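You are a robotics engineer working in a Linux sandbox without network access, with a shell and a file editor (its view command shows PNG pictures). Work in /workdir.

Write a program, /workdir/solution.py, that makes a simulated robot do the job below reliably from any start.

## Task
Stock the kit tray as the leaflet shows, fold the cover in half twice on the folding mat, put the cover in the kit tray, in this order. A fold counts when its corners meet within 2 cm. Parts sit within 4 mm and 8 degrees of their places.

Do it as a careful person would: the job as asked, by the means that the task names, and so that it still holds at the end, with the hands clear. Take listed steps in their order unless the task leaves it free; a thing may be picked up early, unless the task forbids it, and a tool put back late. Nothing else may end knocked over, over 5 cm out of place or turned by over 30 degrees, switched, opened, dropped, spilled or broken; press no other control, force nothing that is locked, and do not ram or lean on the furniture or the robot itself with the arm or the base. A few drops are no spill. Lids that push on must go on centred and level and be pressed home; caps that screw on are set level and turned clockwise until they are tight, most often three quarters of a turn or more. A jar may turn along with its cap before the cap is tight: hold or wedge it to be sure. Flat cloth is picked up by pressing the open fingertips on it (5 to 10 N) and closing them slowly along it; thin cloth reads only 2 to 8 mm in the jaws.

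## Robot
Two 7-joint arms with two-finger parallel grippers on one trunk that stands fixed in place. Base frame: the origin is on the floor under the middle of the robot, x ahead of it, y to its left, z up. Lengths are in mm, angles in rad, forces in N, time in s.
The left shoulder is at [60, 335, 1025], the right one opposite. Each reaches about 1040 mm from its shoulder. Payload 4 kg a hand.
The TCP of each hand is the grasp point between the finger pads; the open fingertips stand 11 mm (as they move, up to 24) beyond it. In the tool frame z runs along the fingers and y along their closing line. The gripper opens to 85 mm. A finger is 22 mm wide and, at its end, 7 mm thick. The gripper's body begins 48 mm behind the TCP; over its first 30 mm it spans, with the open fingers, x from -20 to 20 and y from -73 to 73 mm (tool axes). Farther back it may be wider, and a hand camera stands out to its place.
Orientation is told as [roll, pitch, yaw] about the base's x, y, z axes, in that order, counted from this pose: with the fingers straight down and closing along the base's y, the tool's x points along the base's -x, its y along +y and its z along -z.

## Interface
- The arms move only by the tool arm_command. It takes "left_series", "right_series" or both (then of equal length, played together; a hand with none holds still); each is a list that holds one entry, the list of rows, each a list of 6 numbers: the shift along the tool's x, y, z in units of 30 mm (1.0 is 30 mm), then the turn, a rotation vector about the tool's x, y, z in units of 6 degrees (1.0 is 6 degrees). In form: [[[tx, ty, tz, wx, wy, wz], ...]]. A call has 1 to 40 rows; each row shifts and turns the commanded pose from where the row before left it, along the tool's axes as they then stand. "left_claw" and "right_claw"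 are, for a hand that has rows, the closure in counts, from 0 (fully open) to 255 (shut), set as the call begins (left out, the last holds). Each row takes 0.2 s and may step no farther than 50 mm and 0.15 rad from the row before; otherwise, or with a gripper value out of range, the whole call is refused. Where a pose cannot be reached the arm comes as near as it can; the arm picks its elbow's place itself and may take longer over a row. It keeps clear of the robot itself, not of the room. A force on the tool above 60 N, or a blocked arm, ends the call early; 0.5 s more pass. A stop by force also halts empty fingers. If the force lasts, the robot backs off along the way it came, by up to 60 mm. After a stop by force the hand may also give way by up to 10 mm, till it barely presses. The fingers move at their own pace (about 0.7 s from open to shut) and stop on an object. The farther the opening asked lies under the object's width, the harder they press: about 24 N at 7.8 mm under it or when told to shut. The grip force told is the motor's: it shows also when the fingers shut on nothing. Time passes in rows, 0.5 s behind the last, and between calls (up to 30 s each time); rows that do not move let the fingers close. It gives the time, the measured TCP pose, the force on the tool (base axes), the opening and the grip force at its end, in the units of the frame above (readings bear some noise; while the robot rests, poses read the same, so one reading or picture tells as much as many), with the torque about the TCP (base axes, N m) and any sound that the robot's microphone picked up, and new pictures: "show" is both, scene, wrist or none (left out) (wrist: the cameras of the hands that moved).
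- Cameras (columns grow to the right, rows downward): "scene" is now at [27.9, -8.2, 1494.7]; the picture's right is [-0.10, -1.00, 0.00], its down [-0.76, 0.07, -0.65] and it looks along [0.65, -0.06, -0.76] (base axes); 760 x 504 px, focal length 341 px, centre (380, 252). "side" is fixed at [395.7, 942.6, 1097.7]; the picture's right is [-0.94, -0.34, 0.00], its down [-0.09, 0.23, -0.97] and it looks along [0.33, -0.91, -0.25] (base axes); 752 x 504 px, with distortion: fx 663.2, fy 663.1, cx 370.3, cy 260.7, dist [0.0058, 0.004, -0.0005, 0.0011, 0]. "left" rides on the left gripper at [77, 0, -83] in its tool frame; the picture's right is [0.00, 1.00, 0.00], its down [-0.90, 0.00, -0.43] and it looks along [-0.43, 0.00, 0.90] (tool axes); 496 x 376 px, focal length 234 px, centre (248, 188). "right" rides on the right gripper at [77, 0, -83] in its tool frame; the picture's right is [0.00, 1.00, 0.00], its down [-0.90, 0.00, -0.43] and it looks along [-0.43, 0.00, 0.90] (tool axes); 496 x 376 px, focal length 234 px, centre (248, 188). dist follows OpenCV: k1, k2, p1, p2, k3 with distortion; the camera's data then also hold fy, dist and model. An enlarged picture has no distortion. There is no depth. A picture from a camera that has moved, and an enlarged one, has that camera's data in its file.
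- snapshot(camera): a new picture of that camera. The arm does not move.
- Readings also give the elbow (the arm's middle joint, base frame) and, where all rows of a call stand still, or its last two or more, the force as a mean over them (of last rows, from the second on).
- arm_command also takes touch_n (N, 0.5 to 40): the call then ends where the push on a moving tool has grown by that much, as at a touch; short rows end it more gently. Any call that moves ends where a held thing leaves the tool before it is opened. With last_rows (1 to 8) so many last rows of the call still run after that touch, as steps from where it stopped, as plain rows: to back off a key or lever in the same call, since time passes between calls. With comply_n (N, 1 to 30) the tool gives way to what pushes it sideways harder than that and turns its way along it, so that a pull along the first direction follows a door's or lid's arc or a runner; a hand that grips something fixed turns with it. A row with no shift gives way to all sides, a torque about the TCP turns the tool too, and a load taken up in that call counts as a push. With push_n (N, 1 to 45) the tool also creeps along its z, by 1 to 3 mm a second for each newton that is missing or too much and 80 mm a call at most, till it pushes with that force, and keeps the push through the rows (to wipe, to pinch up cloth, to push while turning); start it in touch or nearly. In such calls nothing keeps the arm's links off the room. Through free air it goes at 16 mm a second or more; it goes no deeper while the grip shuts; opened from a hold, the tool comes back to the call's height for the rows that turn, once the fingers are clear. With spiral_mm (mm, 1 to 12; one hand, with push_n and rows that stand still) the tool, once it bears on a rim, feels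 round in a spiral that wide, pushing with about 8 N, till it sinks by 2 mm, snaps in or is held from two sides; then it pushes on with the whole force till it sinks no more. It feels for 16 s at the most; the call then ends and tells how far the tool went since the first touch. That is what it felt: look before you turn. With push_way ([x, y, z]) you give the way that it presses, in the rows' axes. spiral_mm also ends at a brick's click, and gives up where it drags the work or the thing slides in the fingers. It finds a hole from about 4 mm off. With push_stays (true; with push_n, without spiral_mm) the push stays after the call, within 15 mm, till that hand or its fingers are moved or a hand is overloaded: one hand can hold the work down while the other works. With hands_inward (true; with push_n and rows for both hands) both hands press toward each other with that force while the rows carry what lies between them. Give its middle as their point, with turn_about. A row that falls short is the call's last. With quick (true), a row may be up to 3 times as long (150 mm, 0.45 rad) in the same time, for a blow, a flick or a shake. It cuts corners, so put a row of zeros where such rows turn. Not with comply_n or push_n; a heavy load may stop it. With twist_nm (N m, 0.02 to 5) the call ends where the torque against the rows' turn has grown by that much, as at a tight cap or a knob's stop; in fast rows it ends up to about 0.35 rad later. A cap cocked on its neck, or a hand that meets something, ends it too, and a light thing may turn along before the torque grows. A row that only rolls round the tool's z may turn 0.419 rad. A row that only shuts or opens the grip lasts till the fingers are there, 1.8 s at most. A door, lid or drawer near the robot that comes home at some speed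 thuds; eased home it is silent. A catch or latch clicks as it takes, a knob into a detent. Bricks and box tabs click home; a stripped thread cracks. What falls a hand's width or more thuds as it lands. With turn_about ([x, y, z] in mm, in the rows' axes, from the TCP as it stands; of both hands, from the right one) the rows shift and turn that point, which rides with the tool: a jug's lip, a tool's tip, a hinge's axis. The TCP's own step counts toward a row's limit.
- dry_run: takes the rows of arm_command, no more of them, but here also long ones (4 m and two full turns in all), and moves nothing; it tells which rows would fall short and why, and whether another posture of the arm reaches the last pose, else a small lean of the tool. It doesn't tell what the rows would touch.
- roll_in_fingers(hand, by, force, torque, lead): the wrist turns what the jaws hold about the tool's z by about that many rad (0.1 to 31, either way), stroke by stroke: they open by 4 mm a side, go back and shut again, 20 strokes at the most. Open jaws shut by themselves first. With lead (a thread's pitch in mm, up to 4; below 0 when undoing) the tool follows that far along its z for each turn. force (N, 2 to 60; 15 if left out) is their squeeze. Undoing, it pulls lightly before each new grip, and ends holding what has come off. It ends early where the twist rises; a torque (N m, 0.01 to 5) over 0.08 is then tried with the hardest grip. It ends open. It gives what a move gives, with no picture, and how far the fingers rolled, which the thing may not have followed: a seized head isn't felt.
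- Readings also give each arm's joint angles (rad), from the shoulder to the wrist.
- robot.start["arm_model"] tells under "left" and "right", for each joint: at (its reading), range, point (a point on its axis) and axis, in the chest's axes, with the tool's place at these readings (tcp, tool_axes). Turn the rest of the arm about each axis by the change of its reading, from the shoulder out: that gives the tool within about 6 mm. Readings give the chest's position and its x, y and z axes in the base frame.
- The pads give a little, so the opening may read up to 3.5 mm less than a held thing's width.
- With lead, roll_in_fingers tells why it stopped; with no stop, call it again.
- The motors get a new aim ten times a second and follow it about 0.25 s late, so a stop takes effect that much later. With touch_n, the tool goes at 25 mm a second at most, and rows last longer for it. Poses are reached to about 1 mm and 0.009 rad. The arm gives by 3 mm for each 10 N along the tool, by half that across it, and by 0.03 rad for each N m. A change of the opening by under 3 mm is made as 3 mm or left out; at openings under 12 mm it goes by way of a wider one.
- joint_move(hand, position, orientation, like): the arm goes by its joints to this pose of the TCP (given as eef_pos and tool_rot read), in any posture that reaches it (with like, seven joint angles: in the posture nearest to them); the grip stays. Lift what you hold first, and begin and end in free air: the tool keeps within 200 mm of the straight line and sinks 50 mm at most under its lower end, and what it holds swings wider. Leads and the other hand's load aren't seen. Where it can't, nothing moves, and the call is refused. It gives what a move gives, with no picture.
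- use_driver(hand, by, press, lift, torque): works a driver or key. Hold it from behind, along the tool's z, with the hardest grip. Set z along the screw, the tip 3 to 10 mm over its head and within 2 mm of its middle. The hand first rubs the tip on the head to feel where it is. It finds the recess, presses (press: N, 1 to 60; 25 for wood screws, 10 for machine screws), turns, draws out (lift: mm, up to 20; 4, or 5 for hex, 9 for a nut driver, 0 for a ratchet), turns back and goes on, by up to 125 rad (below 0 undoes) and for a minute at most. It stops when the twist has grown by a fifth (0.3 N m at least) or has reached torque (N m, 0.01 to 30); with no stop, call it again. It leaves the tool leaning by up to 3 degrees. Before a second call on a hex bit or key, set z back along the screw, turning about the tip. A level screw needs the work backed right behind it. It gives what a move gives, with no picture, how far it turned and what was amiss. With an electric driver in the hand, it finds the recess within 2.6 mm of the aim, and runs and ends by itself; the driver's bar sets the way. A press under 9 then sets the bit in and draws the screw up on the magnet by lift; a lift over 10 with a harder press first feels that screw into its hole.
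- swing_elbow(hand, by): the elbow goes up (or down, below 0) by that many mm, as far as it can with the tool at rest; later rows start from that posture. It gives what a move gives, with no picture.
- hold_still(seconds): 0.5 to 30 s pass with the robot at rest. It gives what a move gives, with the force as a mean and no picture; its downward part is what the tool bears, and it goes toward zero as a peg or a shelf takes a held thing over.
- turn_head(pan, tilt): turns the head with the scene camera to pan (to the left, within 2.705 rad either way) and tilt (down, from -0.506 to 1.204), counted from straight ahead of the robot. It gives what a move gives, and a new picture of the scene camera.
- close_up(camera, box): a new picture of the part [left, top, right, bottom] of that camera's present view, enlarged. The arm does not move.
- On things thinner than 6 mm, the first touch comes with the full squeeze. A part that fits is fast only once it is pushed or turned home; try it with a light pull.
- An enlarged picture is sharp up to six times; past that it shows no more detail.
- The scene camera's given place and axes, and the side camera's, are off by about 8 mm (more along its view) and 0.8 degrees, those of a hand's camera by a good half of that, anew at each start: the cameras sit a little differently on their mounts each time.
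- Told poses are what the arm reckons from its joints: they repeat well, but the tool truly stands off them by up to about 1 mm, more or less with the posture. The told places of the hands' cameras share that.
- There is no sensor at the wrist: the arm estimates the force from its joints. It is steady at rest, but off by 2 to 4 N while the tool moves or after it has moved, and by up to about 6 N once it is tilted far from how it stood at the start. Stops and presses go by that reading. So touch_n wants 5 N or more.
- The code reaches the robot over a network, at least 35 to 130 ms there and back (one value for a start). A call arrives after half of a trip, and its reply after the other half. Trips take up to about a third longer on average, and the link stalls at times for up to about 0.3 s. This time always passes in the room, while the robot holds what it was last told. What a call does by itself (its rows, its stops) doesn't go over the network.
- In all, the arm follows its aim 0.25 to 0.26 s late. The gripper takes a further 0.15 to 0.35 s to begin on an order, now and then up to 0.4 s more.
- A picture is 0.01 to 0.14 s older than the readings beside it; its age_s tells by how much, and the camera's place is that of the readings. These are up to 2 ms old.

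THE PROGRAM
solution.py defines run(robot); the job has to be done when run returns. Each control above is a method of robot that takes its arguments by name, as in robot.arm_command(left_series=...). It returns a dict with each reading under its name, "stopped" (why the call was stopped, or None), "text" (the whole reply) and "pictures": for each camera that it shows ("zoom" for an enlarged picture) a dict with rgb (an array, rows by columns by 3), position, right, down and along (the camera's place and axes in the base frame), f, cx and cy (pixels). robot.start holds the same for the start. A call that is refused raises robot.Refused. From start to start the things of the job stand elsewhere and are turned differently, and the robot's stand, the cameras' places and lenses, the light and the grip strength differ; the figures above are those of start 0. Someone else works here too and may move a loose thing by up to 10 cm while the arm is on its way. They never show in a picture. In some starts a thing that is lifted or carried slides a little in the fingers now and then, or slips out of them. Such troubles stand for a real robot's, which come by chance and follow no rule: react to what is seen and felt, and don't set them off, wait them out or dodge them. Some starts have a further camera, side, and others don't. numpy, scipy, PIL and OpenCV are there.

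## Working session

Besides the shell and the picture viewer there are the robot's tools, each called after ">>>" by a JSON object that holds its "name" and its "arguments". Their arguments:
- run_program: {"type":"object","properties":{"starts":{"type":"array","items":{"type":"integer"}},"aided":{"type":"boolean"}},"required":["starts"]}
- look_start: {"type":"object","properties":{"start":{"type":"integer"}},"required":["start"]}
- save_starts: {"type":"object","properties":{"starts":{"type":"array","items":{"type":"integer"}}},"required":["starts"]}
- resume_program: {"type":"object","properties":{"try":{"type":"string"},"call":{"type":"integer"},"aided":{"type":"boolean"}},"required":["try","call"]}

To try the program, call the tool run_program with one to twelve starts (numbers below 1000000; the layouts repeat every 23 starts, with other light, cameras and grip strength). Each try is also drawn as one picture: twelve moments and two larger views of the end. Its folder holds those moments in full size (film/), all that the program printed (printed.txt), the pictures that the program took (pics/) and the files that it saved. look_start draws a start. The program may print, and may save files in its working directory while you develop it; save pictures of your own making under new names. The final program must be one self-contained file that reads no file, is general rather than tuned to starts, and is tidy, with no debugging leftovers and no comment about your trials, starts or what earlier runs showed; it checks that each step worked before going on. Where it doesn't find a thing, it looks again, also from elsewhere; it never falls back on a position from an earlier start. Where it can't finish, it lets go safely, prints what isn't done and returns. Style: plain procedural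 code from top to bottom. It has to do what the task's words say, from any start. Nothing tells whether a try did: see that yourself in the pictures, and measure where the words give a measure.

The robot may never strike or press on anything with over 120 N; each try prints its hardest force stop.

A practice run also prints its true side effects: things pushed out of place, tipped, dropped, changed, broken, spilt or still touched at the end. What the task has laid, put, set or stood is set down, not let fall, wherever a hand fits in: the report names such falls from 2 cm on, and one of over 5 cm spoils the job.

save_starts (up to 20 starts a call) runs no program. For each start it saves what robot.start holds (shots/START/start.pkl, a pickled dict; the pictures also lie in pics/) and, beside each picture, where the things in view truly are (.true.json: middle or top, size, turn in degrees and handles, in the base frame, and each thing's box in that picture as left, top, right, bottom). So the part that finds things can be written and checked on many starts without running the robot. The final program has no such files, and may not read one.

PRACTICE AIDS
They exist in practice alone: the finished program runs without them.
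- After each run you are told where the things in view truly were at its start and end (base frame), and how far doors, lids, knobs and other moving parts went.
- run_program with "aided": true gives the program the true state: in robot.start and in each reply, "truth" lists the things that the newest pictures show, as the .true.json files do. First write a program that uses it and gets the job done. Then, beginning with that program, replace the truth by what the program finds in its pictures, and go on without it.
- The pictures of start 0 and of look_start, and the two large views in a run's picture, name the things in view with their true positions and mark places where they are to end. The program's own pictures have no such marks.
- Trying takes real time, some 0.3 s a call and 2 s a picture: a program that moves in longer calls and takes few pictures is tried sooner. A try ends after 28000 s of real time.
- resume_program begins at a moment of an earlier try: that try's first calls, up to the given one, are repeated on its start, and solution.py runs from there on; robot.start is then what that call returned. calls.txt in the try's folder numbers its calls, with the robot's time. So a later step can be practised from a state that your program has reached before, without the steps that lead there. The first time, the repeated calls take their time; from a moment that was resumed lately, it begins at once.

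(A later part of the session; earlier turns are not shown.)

>>> {"name": "run_program", "arguments": {"starts": [137,138,139,140,141,144,145,147,148,154,155,158], "aided": true}}

```text
start 137: the program ran to its end; ended at 820 s after 364 calls; force stops 0; side effects: none; picture: runs/054_start137/film.png
truly, at the start (base frame, mm): thread spool middle [567.0, -275.0, 773.0], turned 21.0 degrees; webbing coil middle [551.0, -33.0, 752.0], turned 70.0 degrees; piping reel middle [665.0, -86.0, 752.0], turned -61.0 degrees; webbing coil middle [634.0, -544.0, 752.0], turned 144.0 degrees; piping reel middle [546.0, -157.0, 752.0], turned -21.0 degrees; tack box middle [566.0, -438.0, 762.0], turned 15.0 degrees; cover middle [696.0, 297.0, 763.0], its own corners [[796.0, 290.0, 743.0], [695.0, 198.0, 743.0], [711.0, 261.0, 785.0], [674.0, 392.0, 743.0]], 27% lying open; folding mat top [718.0, 242.0, 742.0], turned -90.0 degrees; kit tray top [818.0, -298.0, 744.0], turned -90.0 degrees
truly, at the end (base frame, mm): thread spool middle [567.0, -275.0, 773.0], turned 21.0 degrees; webbing coil middle [551.0, -33.0, 752.0], turned 70.0 degrees; piping reel middle [665.0, -86.0, 752.0], turned -61.0 degrees; webbing coil middle [634.0, -544.0, 752.0], turned 144.0 degrees; piping reel middle [546.0, -157.0, 752.0], turned -21.0 degrees; tack box middle [566.0, -438.0, 762.0], turned 15.0 degrees; cover middle [807.0, -275.0, 752.0], its own corners [[703.0, -199.0, 745.0], [714.0, -203.0, 745.0], [732.0, -193.0, 745.0], [708.0, -215.0, 754.0]], 23% lying open; folding mat top [718.0, 242.0, 742.0], turned -90.0 degrees; kit tray top [818.0, -298.0, 744.0], turned -90.0 degrees; kit tray middle [778.0, -298.0, 765.0], turned -90.0 degrees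; leaflet middle [1069.0, -273.0, 873.0], turned -91.0 degrees

start 138: the program ran to its end; ended at 749 s after 340 calls; force stops 0; side effects: none; picture: runs/054_start138/film.png
truly, at the start (base frame, mm): thread spool middle [547.0, -353.0, 773.0], turned 141.0 degrees; webbing coil middle [675.0, -124.0, 752.0], turned -157.0 degrees; piping reel middle [575.0, -138.0, 752.0], turned -118.0 degrees; webbing coil middle [545.0, -474.0, 752.0], turned -28.0 degrees; piping reel middle [551.0, -230.0, 752.0], turned 92.0 degrees; tack box middle [592.0, -597.0, 762.0], turned 103.0 degrees; cover middle [692.0, 199.0, 764.0], its own corners [[776.0, 234.0, 743.0], [728.0, 108.0, 743.0], [747.0, 175.0, 790.0], [626.0, 341.0, 748.0]], 23% lying open; kit tray top [818.0, -348.0, 744.0], turned -90.0 degrees
truly, at the end (base frame, mm): thread spool middle [547.0, -353.0, 773.0], turned 141.0 degrees; webbing coil middle [675.0, -124.0, 752.0], turned -157.0 degrees; piping reel middle [575.0, -138.0, 752.0], turned -118.0 degrees; webbing coil middle [545.0, -474.0, 752.0], turned -28.0 degrees; piping reel middle [551.0, -230.0, 752.0], turned 92.0 degrees; tack box middle [592.0, -597.0, 762.0], turned 103.0 degrees; cover middle [816.0, -330.0, 750.0], its own corners [[743.0, -226.0, 759.0], [738.0, -227.0, 745.0], [764.0, -230.0, 754.0], [740.0, -239.0, 759.0]], 24% lying open; folding mat top [718.0, 192.0, 742.0], turned -90.0 degrees; kit tray top [818.0, -348.0, 744.0], turned -90.0 degrees; kit tray middle [778.0, -348.0, 765.0], turned -90.0 degrees; leaflet middle [1062.0, -350.0, 873.0], turned -92.0 degrees

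start 139: the program ran to its end; ended at 575 s after 244 calls; force stops 0; side effects: none; picture: runs/054_start139/film.png
truly, at the start (base frame, mm): thread spool middle [567.0, -433.0, 773.0], turned 112.0 degrees; webbing coil middle [657.0, -196.0, 752.0], turned 8.0 degrees; piping reel middle [560.0, -214.0, 752.0], turned -111.0 degrees; webbing coil middle [526.0, -599.0, 752.0], turned 162.0 degrees; piping reel middle [558.0, -349.0, 752.0], turned 47.0 degrees; tack box middle [632.0, -630.0, 762.0], turned 128.0 degrees; cover middle [684.0, 142.0, 766.0], its own corners [[754.0, 195.0, 743.0], [732.0, 60.0, 743.0], [674.0, 114.0, 801.0], [604.0, 206.0, 743.0]], 20% lying open; folding mat top [718.0, 142.0, 742.0], turned -90.0 degrees; kit tray top [818.0, -398.0, 744.0], turned -90.0 degrees; kit tray middle [778.0, -398.0, 765.0], turned -90.0 degrees
truly, at the end (base frame, mm): thread spool middle [567.0, -433.0, 773.0], turned 112.0 degrees; webbing coil middle [657.0, -196.0, 752.0], turned 8.0 degrees; piping reel middle [560.0, -214.0, 752.0], turned -111.0 degrees; webbing coil middle [526.0, -599.0, 752.0], turned 162.0 degrees; piping reel middle [558.0, -349.0, 752.0], turned 47.0 degrees; tack box middle [632.0, -630.0, 762.0], turned 128.0 degrees; cover middle [789.0, 11.0, 747.0], its own corners [[705.0, 105.0, 745.0], [719.0, 121.0, 752.0], [709.0, 104.0, 749.0], [704.0, 106.0, 743.0]], 26% lying open; folding mat top [718.0, 142.0, 742.0], turned -90.0 degrees; kit tray top [818.0, -398.0, 744.0], turned -90.0 degrees; kit tray middle [778.0, -398.0, 765.0], turned -90.0 degrees

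start 140: the program ran to its end; ended at 576 s after 254 calls; force stops 0; side effects: none; picture: runs/054_start140/film.png
truly, at the start (base frame, mm): thread spool middle [536.0, -335.0, 773.0], turned -91.0 degrees; webbing coil middle [626.0, -126.0, 752.0], turned -74.0 degrees; piping reel middle [550.0, -145.0, 752.0], turned -75.0 degrees; webbing coil middle [544.0, -426.0, 752.0], turned 173.0 degrees; piping reel middle [554.0, -262.0, 752.0], turned -90.0 degrees; tack box middle [650.0, -558.0, 762.0], turned -150.0 degrees; cover middle [687.0, 155.0, 764.0], its own corners [[780.0, 174.0, 743.0], [723.0, 51.0, 743.0], [677.0, 105.0, 811.0], [646.0, 234.0, 743.0]], 25% lying open; kit tray top [818.0, -348.0, 744.0], turned -90.0 degrees; kit tray middle [778.0, -348.0, 765.0], turned -90.0 degrees
truly, at the end (base frame, mm): thread spool middle [536.0, -335.0, 773.0], turned -91.0 degrees; webbing coil middle [626.0, -126.0, 752.0], turned -74.0 degrees; piping reel middle [550.0, -145.0, 752.0], turned -75.0 degrees; webbing coil middle [544.0, -426.0, 752.0], turned 173.0 degrees; piping reel middle [554.0, -262.0, 752.0], turned -90.0 degrees; tack box middle [650.0, -558.0, 762.0], turned -150.0 degrees; cover middle [774.0, 55.0, 748.0], its own corners [[682.0, 128.0, 759.0], [687.0, 141.0, 744.0], [724.0, 158.0, 747.0], [697.0, 162.0, 745.0]], 25% lying open; folding mat top [718.0, 192.0, 742.0], turned -90.0 degrees; kit tray top [818.0, -348.0, 744.0], turned -90.0 degrees; kit tray middle [778.0, -348.0, 765.0], turned -90.0 degrees

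start 141: the program ran to its end; ended at 738 s after 336 calls; force stops 0; side effects: none; picture: runs/054_start141/film.png
truly, at the start (base frame, mm): thread spool middle [541.0, -358.0, 773.0], turned -116.0 degrees; webbing coil middle [523.0, -107.0, 752.0], turned -27.0 degrees; piping reel middle [715.0, -144.0, 752.0], turned 146.0 degrees; webbing coil middle [568.0, -454.0, 752.0], turned -96.0 degrees; piping reel middle [541.0, -241.0, 752.0], turned -134.0 degrees; tack box middle [635.0, -614.0, 762.0], turned 100.0 degrees; cover middle [712.0, 245.0, 764.0], its own corners [[803.0, 256.0, 743.0], [725.0, 140.0, 743.0], [714.0, 213.0, 799.0], [670.0, 354.0, 743.0]], 24% lying open; folding mat top [718.0, 192.0, 742.0], turned -90.0 degrees; kit tray top [818.0, -348.0, 744.0], turned -90.0 degrees; kit tray middle [778.0, -348.0, 765.0], turned -90.0 degrees
truly, at the end (base frame, mm): thread spool middle [541.0, -358.0, 773.0], turned -116.0 degrees; webbing coil middle [523.0, -107.0, 752.0], turned -27.0 degrees; piping reel middle [715.0, -144.0, 752.0], turned 146.0 degrees; webbing coil middle [568.0, -454.0, 752.0], turned -96.0 degrees; piping reel middle [541.0, -241.0, 752.0], turned -134.0 degrees; tack box middle [635.0, -614.0, 762.0], turned 100.0 degrees; cover middle [809.0, 81.0, 750.0], its own corners [[667.0, 137.0, 743.0], [670.0, 135.0, 752.0], [843.0, 233.0, 743.0], [805.0, 218.0, 752.0]], 33% lying open; folding mat top [718.0, 192.0, 742.0], turned -90.0 degrees; kit tray top [818.0, -348.0, 744.0], turned -90.0 degrees; kit tray middle [778.0, -348.0, 765.0], turned -90.0 degrees

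start 144: the program ran to its end; ended at 627 s after 298 calls; force stops 0; side effects: none; picture: runs/054_start144/film.png
truly, at the start (base frame, mm): thread spool middle [571.0, -280.0, 773.0], turned 165.0 degrees; webbing coil middle [546.0, -72.0, 754.0], turned 170.0 degrees; piping reel middle [564.0, -202.0, 752.0], turned 96.0 degrees; webbing coil middle [565.0, -393.0, 752.0], turned -99.0 degrees; piping reel middle [719.0, -145.0, 752.0], turned 79.0 degrees; tack box middle [615.0, -622.0, 762.0], turned 85.0 degrees; cover middle [666.0, 175.0, 764.0], its own corners [[763.0, 180.0, 743.0], [676.0, 77.0, 743.0], [688.0, 103.0, 776.0], [675.0, 334.0, 743.0]], 24% lying open; folding mat top [718.0, 192.0, 742.0], turned -90.0 degrees; kit tray top [818.0, -348.0, 744.0], turned -90.0 degrees
truly, at the end (base frame, mm): thread spool middle [571.0, -280.0, 773.0], turned 165.0 degrees; webbing coil middle [546.0, -72.0, 754.0], turned 170.0 degrees; piping reel middle [564.0, -202.0, 752.0], turned 96.0 degrees; webbing coil middle [565.0, -393.0, 752.0], turned -99.0 degrees; piping reel middle [719.0, -145.0, 752.0], turned 79.0 degrees; tack box middle [615.0, -622.0, 762.0], turned 85.0 degrees; cover middle [777.0, 62.0, 746.0], its own corners [[686.0, 156.0, 754.0], [694.0, 156.0, 751.0], [698.0, 167.0, 743.0], [680.0, 142.0, 749.0]], 26% lying open; folding mat top [718.0, 192.0, 742.0], turned -90.0 degrees; kit tray top [818.0, -348.0, 744.0], turned -90.0 degrees; kit tray middle [778.0, -348.0, 765.0], turned -90.0 degrees

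start 145: the program ran to its end; ended at 599 s after 288 calls; force stops 0; side effects: none; picture: runs/054_start145/film.png
truly, at the start (base frame, mm): thread spool middle [624.0, -535.0, 773.0], turned 140.0 degrees; webbing coil middle [547.0, -82.0, 752.0], turned 168.0 degrees; piping reel middle [730.0, -52.0, 752.0], turned 36.0 degrees; webbing coil middle [549.0, -569.0, 752.0], turned 12.0 degrees; piping reel middle [559.0, -190.0, 752.0], turned 18.0 degrees; tack box middle [526.0, -433.0, 762.0], turned -82.0 degrees; cover middle [698.0, 254.0, 765.0], its own corners [[785.0, 289.0, 743.0], [751.0, 159.0, 743.0], [726.0, 219.0, 788.0], [634.0, 323.0, 743.0]], 21% lying open; kit tray top [818.0, -298.0, 744.0], turned -90.0 degrees
truly, at the end (base frame, mm): thread spool middle [624.0, -535.0, 773.0], turned 140.0 degrees; webbing coil middle [547.0, -82.0, 752.0], turned 168.0 degrees; piping reel middle [730.0, -52.0, 752.0], turned 36.0 degrees; webbing coil middle [549.0, -569.0, 752.0], turned 12.0 degrees; piping reel middle [559.0, -190.0, 752.0], turned 18.0 degrees; tack box middle [526.0, -433.0, 762.0], turned -82.0 degrees; cover middle [674.0, 49.0, 748.0], its own corners [[617.0, 163.0, 747.0], [597.0, 144.0, 765.0], [594.0, 154.0, 743.0], [617.0, 162.0, 749.0]], 26% lying open; folding mat top [718.0, 242.0, 742.0], turned -90.0 degrees; kit tray top [818.0, -298.0, 744.0], turned -90.0 degrees; kit tray middle [778.0, -298.0, 765.0], turned -90.0 degrees

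start 147: the program ran to its end; ended at 686 s after 332 calls; force stops 0; side effects: none; picture: runs/054_start147/film.png
truly, at the start (base frame, mm): thread spool middle [617.0, -517.0, 773.0], turned -146.0 degrees; webbing coil middle [641.0, -26.0, 752.0], turned 90.0 degrees; piping reel middle [550.0, -13.0, 752.0], turned -76.0 degrees; webbing coil middle [538.0, -298.0, 752.0], turned 94.0 degrees; piping reel middle [573.0, -184.0, 752.0], turned -177.0 degrees; tack box middle [629.0, -442.0, 762.0], turned -70.0 degrees; cover middle [704.0, 271.0, 765.0], its own corners [[793.0, 312.0, 743.0], [772.0, 178.0, 743.0], [733.0, 254.0, 792.0], [623.0, 354.0, 743.0]], 23% lying open; folding mat top [718.0, 292.0, 742.0], turned -90.0 degrees; kit tray top [818.0, -248.0, 744.0], turned -90.0 degrees; kit tray middle [778.0, -248.0, 765.0], turned -90.0 degrees
truly, at the end (base frame, mm): thread spool middle [617.0, -517.0, 773.0], turned -146.0 degrees; webbing coil middle [641.0, -26.0, 752.0], turned 90.0 degrees; piping reel middle [550.0, -13.0, 752.0], turned -76.0 degrees; webbing coil middle [538.0, -298.0, 752.0], turned 94.0 degrees; piping reel middle [573.0, -184.0, 752.0], turned -177.0 degrees; tack box middle [629.0, -442.0, 762.0], turned -70.0 degrees; cover middle [743.0, 162.0, 746.0], its own corners [[655.0, 263.0, 743.0], [658.0, 260.0, 745.0], [656.0, 255.0, 746.0], [647.0, 247.0, 743.0]], 26% lying open; folding mat top [718.0, 292.0, 742.0], turned -90.0 degrees; kit tray top [818.0, -248.0, 744.0], turned -90.0 degrees; kit tray middle [778.0, -248.0, 765.0], turned -90.0 degrees

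start 148: the program ran to its end; ended at 552 s after 271 calls; force stops 0; side effects: none; picture: runs/054_start148/film.png
truly, at the start (base frame, mm): thread spool middle [640.0, -40.0, 773.0], turned -153.0 degrees; webbing coil middle [567.0, -219.0, 752.0], turned -69.0 degrees; piping reel middle [531.0, -4.0, 752.0], turned -89.0 degrees; webbing coil middle [559.0, -327.0, 752.0], turned 69.0 degrees; piping reel middle [531.0, -484.0, 752.0], turned -146.0 degrees; tack box middle [620.0, -443.0, 762.0], turned -69.0 degrees; cover middle [696.0, 282.0, 765.0], its own corners [[769.0, 327.0, 743.0], [753.0, 194.0, 743.0], [736.0, 264.0, 766.0], [624.0, 362.0, 743.0]], 19% lying open; folding mat top [718.0, 292.0, 742.0], turned -90.0 degrees; kit tray top [818.0, -248.0, 744.0], turned -90.0 degrees; kit tray middle [778.0, -248.0, 765.0], turned -90.0 degrees
truly, at the end (base frame, mm): thread spool middle [640.0, -40.0, 773.0], turned -153.0 degrees; webbing coil middle [567.0, -219.0, 752.0], turned -69.0 degrees; piping reel middle [527.0, -6.0, 752.0], turned -84.0 degrees; webbing coil middle [559.0, -327.0, 752.0], turned 69.0 degrees; piping reel middle [531.0, -484.0, 752.0], turned -146.0 degrees; tack box middle [620.0, -443.0, 762.0], turned -69.0 degrees; cover middle [808.0, -245.0, 749.0], its own corners [[709.0, -161.0, 751.0], [721.0, -144.0, 754.0], [716.0, -161.0, 751.0], [713.0, -158.0, 745.0]], 26% lying open; folding mat top [718.0, 292.0, 742.0], turned -90.0 degrees; kit tray top [818.0, -248.0, 744.0], turned -90.0 degrees; kit tray middle [778.0, -248.0, 765.0], turned -90.0 degrees; leaflet middle [1062.0, -195.0, 873.0], turned -88.0 degrees

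start 154: the program ran to its end; ended at 648 s after 311 calls; force stops 0; side effects: none; picture: runs/054_start154/film.png
truly, at the start (base frame, mm): thread spool middle [566.0, -448.0, 773.0], turned 49.0 degrees; webbing coil middle [543.0, -212.0, 752.0], turned -106.0 degrees; piping reel middle [752.0, -212.0, 752.0], turned 132.0 degrees; webbing coil middle [565.0, -528.0, 752.0], turned 67.0 degrees; piping reel middle [558.0, -320.0, 752.0], turned 136.0 degrees; tack box middle [570.0, -678.0, 762.0], turned -79.0 degrees; cover middle [656.0, 75.0, 763.0], its own corners [[756.0, 109.0, 744.0], [692.0, -17.0, 743.0], [668.0, 51.0, 795.0], [538.0, 203.0, 743.0]], 29% lying open; kit tray top [818.0, -448.0, 744.0], turned -90.0 degrees; kit tray middle [778.0, -448.0, 765.0], turned -90.0 degrees
truly, at the end (base frame, mm): thread spool middle [566.0, -448.0, 773.0], turned 49.0 degrees; webbing coil middle [543.0, -212.0, 752.0], turned -106.0 degrees; piping reel middle [751.0, -227.0, 752.0], turned 106.0 degrees; webbing coil middle [565.0, -528.0, 752.0], turned 67.0 degrees; piping reel middle [558.0, -320.0, 752.0], turned 136.0 degrees; tack box middle [570.0, -678.0, 762.0], turned -79.0 degrees; cover middle [690.0, 88.0, 743.0], its own corners [[858.0, -128.0, 745.0], [875.0, 264.0, 754.0], [529.0, 305.0, 747.0], [508.0, -102.0, 751.0]], 98% lying open; folding mat top [718.0, 92.0, 742.0], turned -90.0 degrees; kit tray top [818.0, -448.0, 744.0], turned -90.0 degrees; leaflet middle [1071.0, -413.0, 873.0], turned -89.0 degrees; kit tray middle [778.0, -448.0, 765.0], turned -90.0 degrees
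not done

start 155: the program ran to its end; ended at 631 s after 294 calls; force stops 0; side effects: none; picture: runs/054_start155/film.png
truly, at the start (base frame, mm): thread spool middle [703.0, -97.0, 773.0], turned 102.0 degrees; webbing coil middle [552.0, -57.0, 752.0], turned -15.0 degrees; piping reel middle [491.0, -150.0, 752.0], turned 32.0 degrees; webbing coil middle [617.0, -513.0, 752.0], turned -151.0 degrees; piping reel middle [561.0, -282.0, 752.0], turned -142.0 degrees; tack box middle [557.0, -380.0, 762.0], turned 46.0 degrees; cover middle [657.0, 202.0, 765.0], its own corners [[742.0, 239.0, 743.0], [683.0, 116.0, 743.0], [686.0, 157.0, 806.0], [566.0, 273.0, 743.0]], 22% lying open; folding mat top [718.0, 242.0, 742.0], turned -90.0 degrees; kit tray top [818.0, -298.0, 744.0], turned -90.0 degrees; kit tray middle [778.0, -298.0, 765.0], turned -90.0 degrees
truly, at the end (base frame, mm): thread spool middle [703.0, -97.0, 773.0], turned 102.0 degrees; webbing coil middle [552.0, -57.0, 752.0], turned -15.0 degrees; piping reel middle [491.0, -150.0, 752.0], turned 32.0 degrees; webbing coil middle [617.0, -513.0, 752.0], turned -151.0 degrees; piping reel middle [561.0, -282.0, 752.0], turned -142.0 degrees; tack box middle [557.0, -380.0, 762.0], turned 46.0 degrees; cover middle [798.0, 187.0, 744.0], its own corners [[706.0, 435.0, 753.0], [581.0, 46.0, 755.0], [907.0, -30.0, 766.0], [1023.0, 302.0, 752.0]], 92% lying open; folding mat top [718.0, 242.0, 742.0], turned -90.0 degrees; leaflet middle [1053.0, -286.0, 873.0], turned -89.0 degrees; kit tray middle [778.0, -298.0, 765.0], turned -90.0 degrees
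not done

start 158: the program ran to its end; ended at 874 s after 387 calls; force stops 0; side effects: none; picture: runs/054_start158/film.png
truly, at the start (base frame, mm): thread spool middle [569.0, -408.0, 773.0], turned -30.0 degrees; webbing coil middle [547.0, -51.0, 752.0], turned -69.0 degrees; piping reel middle [668.0, -39.0, 752.0], turned 165.0 degrees; webbing coil middle [703.0, -496.0, 752.0], turned -110.0 degrees; piping reel middle [531.0, -322.0, 752.0], turned 84.0 degrees; tack box middle [530.0, -502.0, 762.0], turned -10.0 degrees; cover middle [678.0, 377.0, 765.0], its own corners [[758.0, 426.0, 743.0], [731.0, 289.0, 743.0], [718.0, 347.0, 799.0], [596.0, 438.0, 743.0]], 24% lying open; folding mat top [718.0, 292.0, 742.0], turned -90.0 degrees; kit tray top [818.0, -248.0, 744.0], turned -90.0 degrees; kit tray middle [778.0, -248.0, 765.0], turned -90.0 degrees
truly, at the end (base frame, mm): thread spool middle [569.0, -408.0, 773.0], turned -30.0 degrees; webbing coil middle [547.0, -51.0, 752.0], turned -69.0 degrees; piping reel middle [668.0, -39.0, 752.0], turned 165.0 degrees; webbing coil middle [703.0, -496.0, 752.0], turned -110.0 degrees; piping reel middle [531.0, -322.0, 752.0], turned 84.0 degrees; tack box middle [530.0, -502.0, 762.0], turned -10.0 degrees; cover middle [800.0, -240.0, 749.0], its own corners [[711.0, -153.0, 745.0], [703.0, -162.0, 765.0], [703.0, -154.0, 748.0], [715.0, -152.0, 754.0]], 26% lying open; folding mat top [718.0, 292.0, 742.0], turned -90.0 degrees; kit tray top [818.0, -248.0, 744.0], turned -90.0 degrees; kit tray middle [778.0, -248.0, 765.0], turned -90.0 degrees; leaflet middle [1052.0, -300.0, 873.0], turned -89.0 degrees
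```

```bash
cd /workdir; for d in runs/054_*; do echo "== $d"; grep -E "^C (delta (laid|seen|end)|corners|halves|again|not done|grip|accepted)|not done" $d/log.txt | sed -E 's/^C //; s/delta //; s/ w[0-9.]+ [0-9]+,-?[0-9]+//; s/^corners.*(est.*)/   \1/' | awk '/^   est/{printf "%s ", $0; next}{print}' | cut -c1-120; done
```

```text
== runs/054_start137
halves [4, 4]
grip False (0.35, 16)
laid 0 roll 0.35 lead -0 cw 1,2,1 2,6,1 3,-5,5 gap 12
   est 7.1 seen cw 1,2,1 2,6,1 3,-5,5 gap 12
end cw -1,2,2 1,7,2 -1,-12,4 gap 19
   est 15.2 seen cw -1,2,2 1,7,2 -1,-12,4 gap 19
   est 6.1 seen cw -1,2,2 0,8,2 -1,-4,3 gap 12
accepted True
again
halves [4, 4]
grip False (0.05, 28)
laid 0 roll 0.05 lead -0 cw 3,-3,1 -6,-9,15 1,-22,12 gap 25
   est 19.9 seen cw 3,-3,1 -6,-9,15 1,-22,12 gap 25
   est 14.5 seen cw 3,-3,1 -6,-7,15 1,-16,13 gap 21
end cw -17,-7,0 -29,-11,1 -28,-52,1 gap 59
   est 35.7 seen cw -17,-7,0 -29,-11,1 -28,-52,1 gap 59
   est 10.7 seen cw -18,-10,0 -29,-6,0 -24,-22,9 gap 34
accepted True
== runs/054_start138
halves [4, 7]
grip True (1.45, -0.5)
laid 0 roll 1.45 lead -0 acw 5,16,0 3,-8,9 1,-3,13 gap 26
   est 18.3 seen acw 6,16,1 3,-8,9 1,-3,13 gap 25
again
halves [6, 4]
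grip True (1.45, -0.5)
laid 0 roll 1.45 lead -0 acw 26,-3,9 5,-15,15 -10,-24,9 gap 42
   est 22.3 seen acw 26,-3,9 5,-15,14 -10,-23,9 gap 41
   est 13.6 seen acw 26,-4,7 1,-12,13 -7,-16,13 gap 36
end acw 23,-4,13 2,-15,16 -11,-40,8 gap 50
   est 37.1 seen acw 23,-4,13 2,-15,16 -11,-40,8 gap 50
   est 6.8 seen acw 26,-3,9 2,-12,14 5,1,14 gap 28
accepted True
== runs/054_start139
halves [2, 3]
grip True (1.45, -0.5)
laid 0 roll 1.45 lead -19 acw 0,-1,2 7,-8,14 -10,-29,0 gap 31
laid 1 roll 0.90 lead 18 acw 2,0,3 20,14,10 8,4,5 gap 26
laid 2 roll 1.42 lead -18 acw 1,0,2 4,-5,15 -12,-26,0 gap 30
laid 3 roll 0.90 lead -16 acw 1,-1,2 14,13,11 1,1,4 gap 22
   est 17.1 seen acw 1,-1,2 14,13,11 1,1,5 gap 22
   est 20.7 seen acw 1,-1,2 15,15,9 5,-2,6 gap 23
== runs/054_start140
halves [5, 2]
grip True (1.45, -0.5)
laid 0 roll 1.45 lead -31 acw 37,17,4 -11,-11,0 -14,-10,6 gap 58
laid 1 roll 0.55 lead 26 acw 34,22,-3 17,39,-5 20,41,4 gap 46
laid 2 roll 1.30 lead -23 acw 33,11,5 -12,-6,0 -13,-5,7 gap 49
laid 3 roll 0.63 lead 15 acw 38,17,2 9,23,0 9,24,9 gap 42
   est 26.6 seen acw 38,17,2 8,23,0 9,25,10 gap 42
   est 34.4 seen acw 37,17,3 10,21,1 -5,-13,15 gap 53
== runs/054_start141
halves [3, 3]
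grip False (0.35, 16)
laid 0 roll 0.35 lead 0 cw 1,1,1 -10,-1,-2 -12,-14,9 gap 21
   est 8.2 seen cw 1,1,1 -10,-1,-2 -12,-14,9 gap 21
end cw 1,2,1 -9,0,-2 -11,-16,9 gap 23
end cw -1,1,2 -9,2,0 -15,-21,6 gap 26
   est 17.6 seen cw -1,1,2 -9,2,0 -15,-21,6 gap 26
   est 11.2 seen cw -1,2,2 -10,0,0 1,-2,8 gap 14
accepted True
again
halves [3, 4]
grip False (0.1, 23)
laid 0 roll 0.10 lead 0 cw 138,81,9 176,95,0 3,-3,9 gap 200
== runs/054_start144
halves [14, 3]
again
halves [17, 4]
again
halves [6, 4]
grip False (0.35, 16)
laid 0 roll 0.35 lead 21 cw 8,-1,12 16,27,0 13,15,4 gap 31
laid 1 roll 0.96 lead -0 cw -4,-12,8 -13,-11,11 -18,-26,6 gap 32
   est 28.7 seen cw -4,-11,8 -12,-11,11 -18,-25,6 gap 31
== runs/054_start145
halves [3, 2]
grip False (0.1, 23)
laid 0 roll 0.10 lead -0 cw -4,1,2 -17,-6,-1 -11,-14,19 gap 26
   est 31.4 seen cw -4,3,3 -32,-11,-2 -30,-20,17 gap 40
again
halves [4, 2]
grip False (0.1, 23)
laid 0 roll 0.10 lead -0 cw 0,0,2 -12,-5,0 -3,-12,18 gap 22
   est 25.7 seen cw 0,-1,2 -23,-9,-4 -20,-19,18 gap 33
== runs/054_start147
halves [4, 4]
grip True (1.45, -0.5)
laid 0 roll 1.45 lead 12 acw 10,13,4 10,12,5 5,9,7 gap 17
   est 15.1 seen acw 10,13,4 10,12,5 5,8,7 gap 17
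end acw 7,11,5 9,12,6 0,-17,4 gap 30
   est 24.8 seen acw 7,11,5 9,12,6 0,-17,4 gap 30
   est 15.9 seen acw 6,12,4 7,12,5 2,-6,5 gap 19
   est 12.1 seen acw 6,12,3 7,13,5 2,-2,7 gap 16
accepted True
again
halves [4, 4]
grip True (1.45, -0.5)
laid 0 roll 1.45 lead 12 acw 8,15,0 11,13,2 9,8,3 gap 17
   est 16.8 seen acw 8,16,0 11,13,2 9,8,3 gap 18
== runs/054_start148
halves [3, 3]
grip True (1.45, -0.5)
laid 0 roll 1.45 lead 10 acw -5,-6,6 5,11,3 3,10,4 gap 20
   est 3.5 seen acw -4,-6,5 5,12,3 3,11,4 gap 20
end acw -4,-3,6 8,14,9 3,-3,6 gap 21
   est 13.9 seen acw -4,-3,6 8,14,9 3,-3,6 gap 21
accepted True
== runs/054_start154
halves [10, 2]
grip False (0.1, 23)
laid 0 roll 0.10 lead -0 cw 2,1,1 -4,7,10 -4,-9,10 gap 16
   est 7.5 seen cw 2,1,1 -4,7,10 -4,-9,10 gap 16
end cw -5,-1,0 -10,1,7 -12,-12,8 gap 19
   est 3.7 seen cw -5,-1,0 -10,1,7 -12,-12,8 gap 19
accepted True
again
halves [17, 26]
again
== runs/054_start155
halves [3, 4]
grip True (1.45, -0.5)
laid 0 roll 1.45 lead -11 acw 5,13,1 1,12,3 -8,-3,2 gap 21
laid 1 roll 1.12 lead 17 acw 6,15,0 14,24,0 7,16,3 gap 28
laid 2 roll 1.45 lead -17 acw -1,1,2 -2,0,5 -18,-19,0 gap 26
laid 3 roll 0.96 lead -0 acw 1,0,2 10,14,1 5,12,3 gap 17
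   est 15.3 seen acw 1,0,2 11,14,1 5,12,3 gap 18
end acw -3,-2,1 8,8,3 3,4,4 gap 15
   est 11.5 seen acw -3,-2,1 8,8,3 3,4,4 gap 15
accepted True
again
== runs/054_start158
halves [4, 3]
grip True (1.45, -0.5)
laid 0 roll 1.45 lead -0 acw 7,19,-6 9,14,-4 5,12,-3 gap 21
   est 5.9 seen acw 7,19,-5 8,14,-3 4,12,-2 gap 21
end acw 7,19,-2 9,14,-1 2,-3,-1 gap 23
end acw 5,11,2 9,8,5 2,-24,-4 gap 36
   est 29.5 seen acw 5,11,2 9,8,5 2,-24,-4 gap 36
   est 58.2 seen acw 5,11,2 8,5,4 -13,-48,-8 gap 62
accepted False
again
halves [4, 11]
grip False (0.35, 16)
laid 0 roll 0.35 lead 20 cw 33,2,11 10,7,24 16,-1,25 gap 35
laid 1 roll 0.93 lead -13 cw 9,-3,14 -15,-14,3 -17,-37,12 gap 43
laid 2 roll 0.55 lead 0 cw 11,0,12 -5,-5,11 -5,-23,16 gap 28
   est 18.3 seen cw 12,0,12 -5,-4,11 -5,-23,16 gap 29
   est 16.1 seen cw 12,0,14 -4,-5,11 14,-10,15 gap 23
   est 2.3 seen cw 7,2,7 -9,-2,4 -4,-5,16 gap 17
end cw 5,-1,9 -7,-2,2 -7,-29,19 gap 35
   est 19.1 seen cw 5,-1,9 -7,-2,2 -7,-29,19 gap 35
   est 15.0 seen cw 4,1,10 -8,-1,4 9,7,19 gap 24
   est 6.3 seen cw 4,1,9 -8,-1,3 -8,-9,20 gap 23
accepted True
```

```bash
cd /workdir; ls; ls dev; wc -l dev/*.py | tail -80; cat dev/mkd.sh
```

```text
__pycache__
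dev
pics
runs
shots
solution.py
start0
view
BA007.pkl
E007.pkl
allenv.py
base0.py
base1.py
box.pkl
cam.py
cl.sh
cloth.py
cloth_032.py
cloth_old.py
cloth_v13.py
corner.py
data.py
dbg.py
exp10.py
exp11.py
exp12.py
exp13.py
exp14.py
exp15.py
exp2.py
exp3.py
exp4.py
exp5.py
exp6.py
exp7.py
exp8.py
exp9.py
exp_common.py
fin.py
fold.py
fold_032.py
fold_047.py
fold_050.py
fold_v13.py
fold_v14.py
head.py
kin.py
lg.sh
main.py
mk.sh
mkd.sh
mkr.py
motion.py
names.py
rescue.py
sheet.py
sl.sh
sp.sh
stock.py
survey.py
t_acc.py
t_along.py
t_asym.py
t_ba.py
t_box.py
t_box2.py
t_cal.py
t_coarse.py
t_col.py
t_corn.py
t_corner.py
t_crop.py
t_edge.py
t_face.py
t_face2.py
t_fing.py
t_flat.py
t_fold.py
t_fold1.py
t_fold2.py
t_fold3.py
t_gap.py
t_hang2.py
t_hang3.py
t_laid.py
t_lead.py
t_mesh.py
t_mock.py
t_peg.py
t_pick.py
t_pinch.py
t_pinch2.py
t_plan.py
t_red.py
t_resc.py
t_resc2.py
t_resc3.py
t_resc4.py
t_seq.py
t_shear.py
t_sheet.py
t_side.py
t_skew.py
t_spr.py
t_stage.py
t_strip.py
t_strip2.py
t_tips.py
t_tray.py
t_view.py
t_view2.py
vision.py
x1.py
x10.py
x11.py
x12.py
x13.py
x14.py
x15.py
x15b.py
x16.py
x17.py
x18.py
x19.py
x2.py
x20.py
x21.py
x22.py
x3.py
x4.py
x5.py
x6.py
x7.py
x8.py
x9.py
xc.py
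    18 dev/sheet.py
   238 dev/stock.py
    72 dev/survey.py
    25 dev/t_acc.py
    31 dev/t_along.py
    23 dev/t_asym.py
    24 dev/t_ba.py
    18 dev/t_box.py
    18 dev/t_box2.py
    23 dev/t_cal.py
    19 dev/t_coarse.py
    18 dev/t_col.py
    24 dev/t_corn.py
    16 dev/t_corner.py
    13 dev/t_crop.py
    12 dev/t_edge.py
     9 dev/t_face.py
    26 dev/t_face2.py
    17 dev/t_fing.py
    41 dev/t_flat.py
    22 dev/t_fold.py
    24 dev/t_fold1.py
    18 dev/t_fold2.py
    18 dev/t_fold3.py
    21 dev/t_gap.py
    21 dev/t_hang2.py
    34 dev/t_hang3.py
    28 dev/t_laid.py
    21 dev/t_lead.py
    12 dev/t_mesh.py
    35 dev/t_mock.py
    27 dev/t_peg.py
    14 dev/t_pick.py
    25 dev/t_pinch.py
    20 dev/t_pinch2.py
    20 dev/t_plan.py
    16 dev/t_red.py
    14 dev/t_resc.py
    26 dev/t_resc2.py
    27 dev/t_resc3.py
    31 dev/t_resc4.py
    18 dev/t_seq.py
    23 dev/t_shear.py
    11 dev/t_sheet.py
    11 dev/t_side.py
     9 dev/t_skew.py
    10 dev/t_spr.py
    25 dev/t_stage.py
    17 dev/t_strip.py
    20 dev/t_strip2.py
    14 dev/t_tips.py
    11 dev/t_tray.py
    28 dev/t_view.py
    15 dev/t_view2.py
   342 dev/vision.py
    44 dev/x1.py
    68 dev/x10.py
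    71 dev/x11.py
    53 dev/x12.py
    77 dev/x13.py
    54 dev/x14.py
   115 dev/x15.py
    36 dev/x15b.py
    88 dev/x16.py
     6 dev/x17.py
    42 dev/x18.py
    49 dev/x19.py
    40 dev/x2.py
     9 dev/x20.py
    31 dev/x21.py
    12 dev/x22.py
    30 dev/x3.py
    58 dev/x4.py
    46 dev/x5.py
    46 dev/x6.py
    46 dev/x7.py
    63 dev/x8.py
    63 dev/x9.py
    45 dev/xc.py
  7412 total
#!/bin/bash
cd /workdir; dev/mk.sh dev/head.py dev/motion.py dev/dbg.py dev/vision.py dev/survey.py dev/stock.py dev/rescue.py dev/cloth.py dev/fold.py ${1:-dev/main.py}; python dev/names.py solution.py | grep -v "unused local"
```

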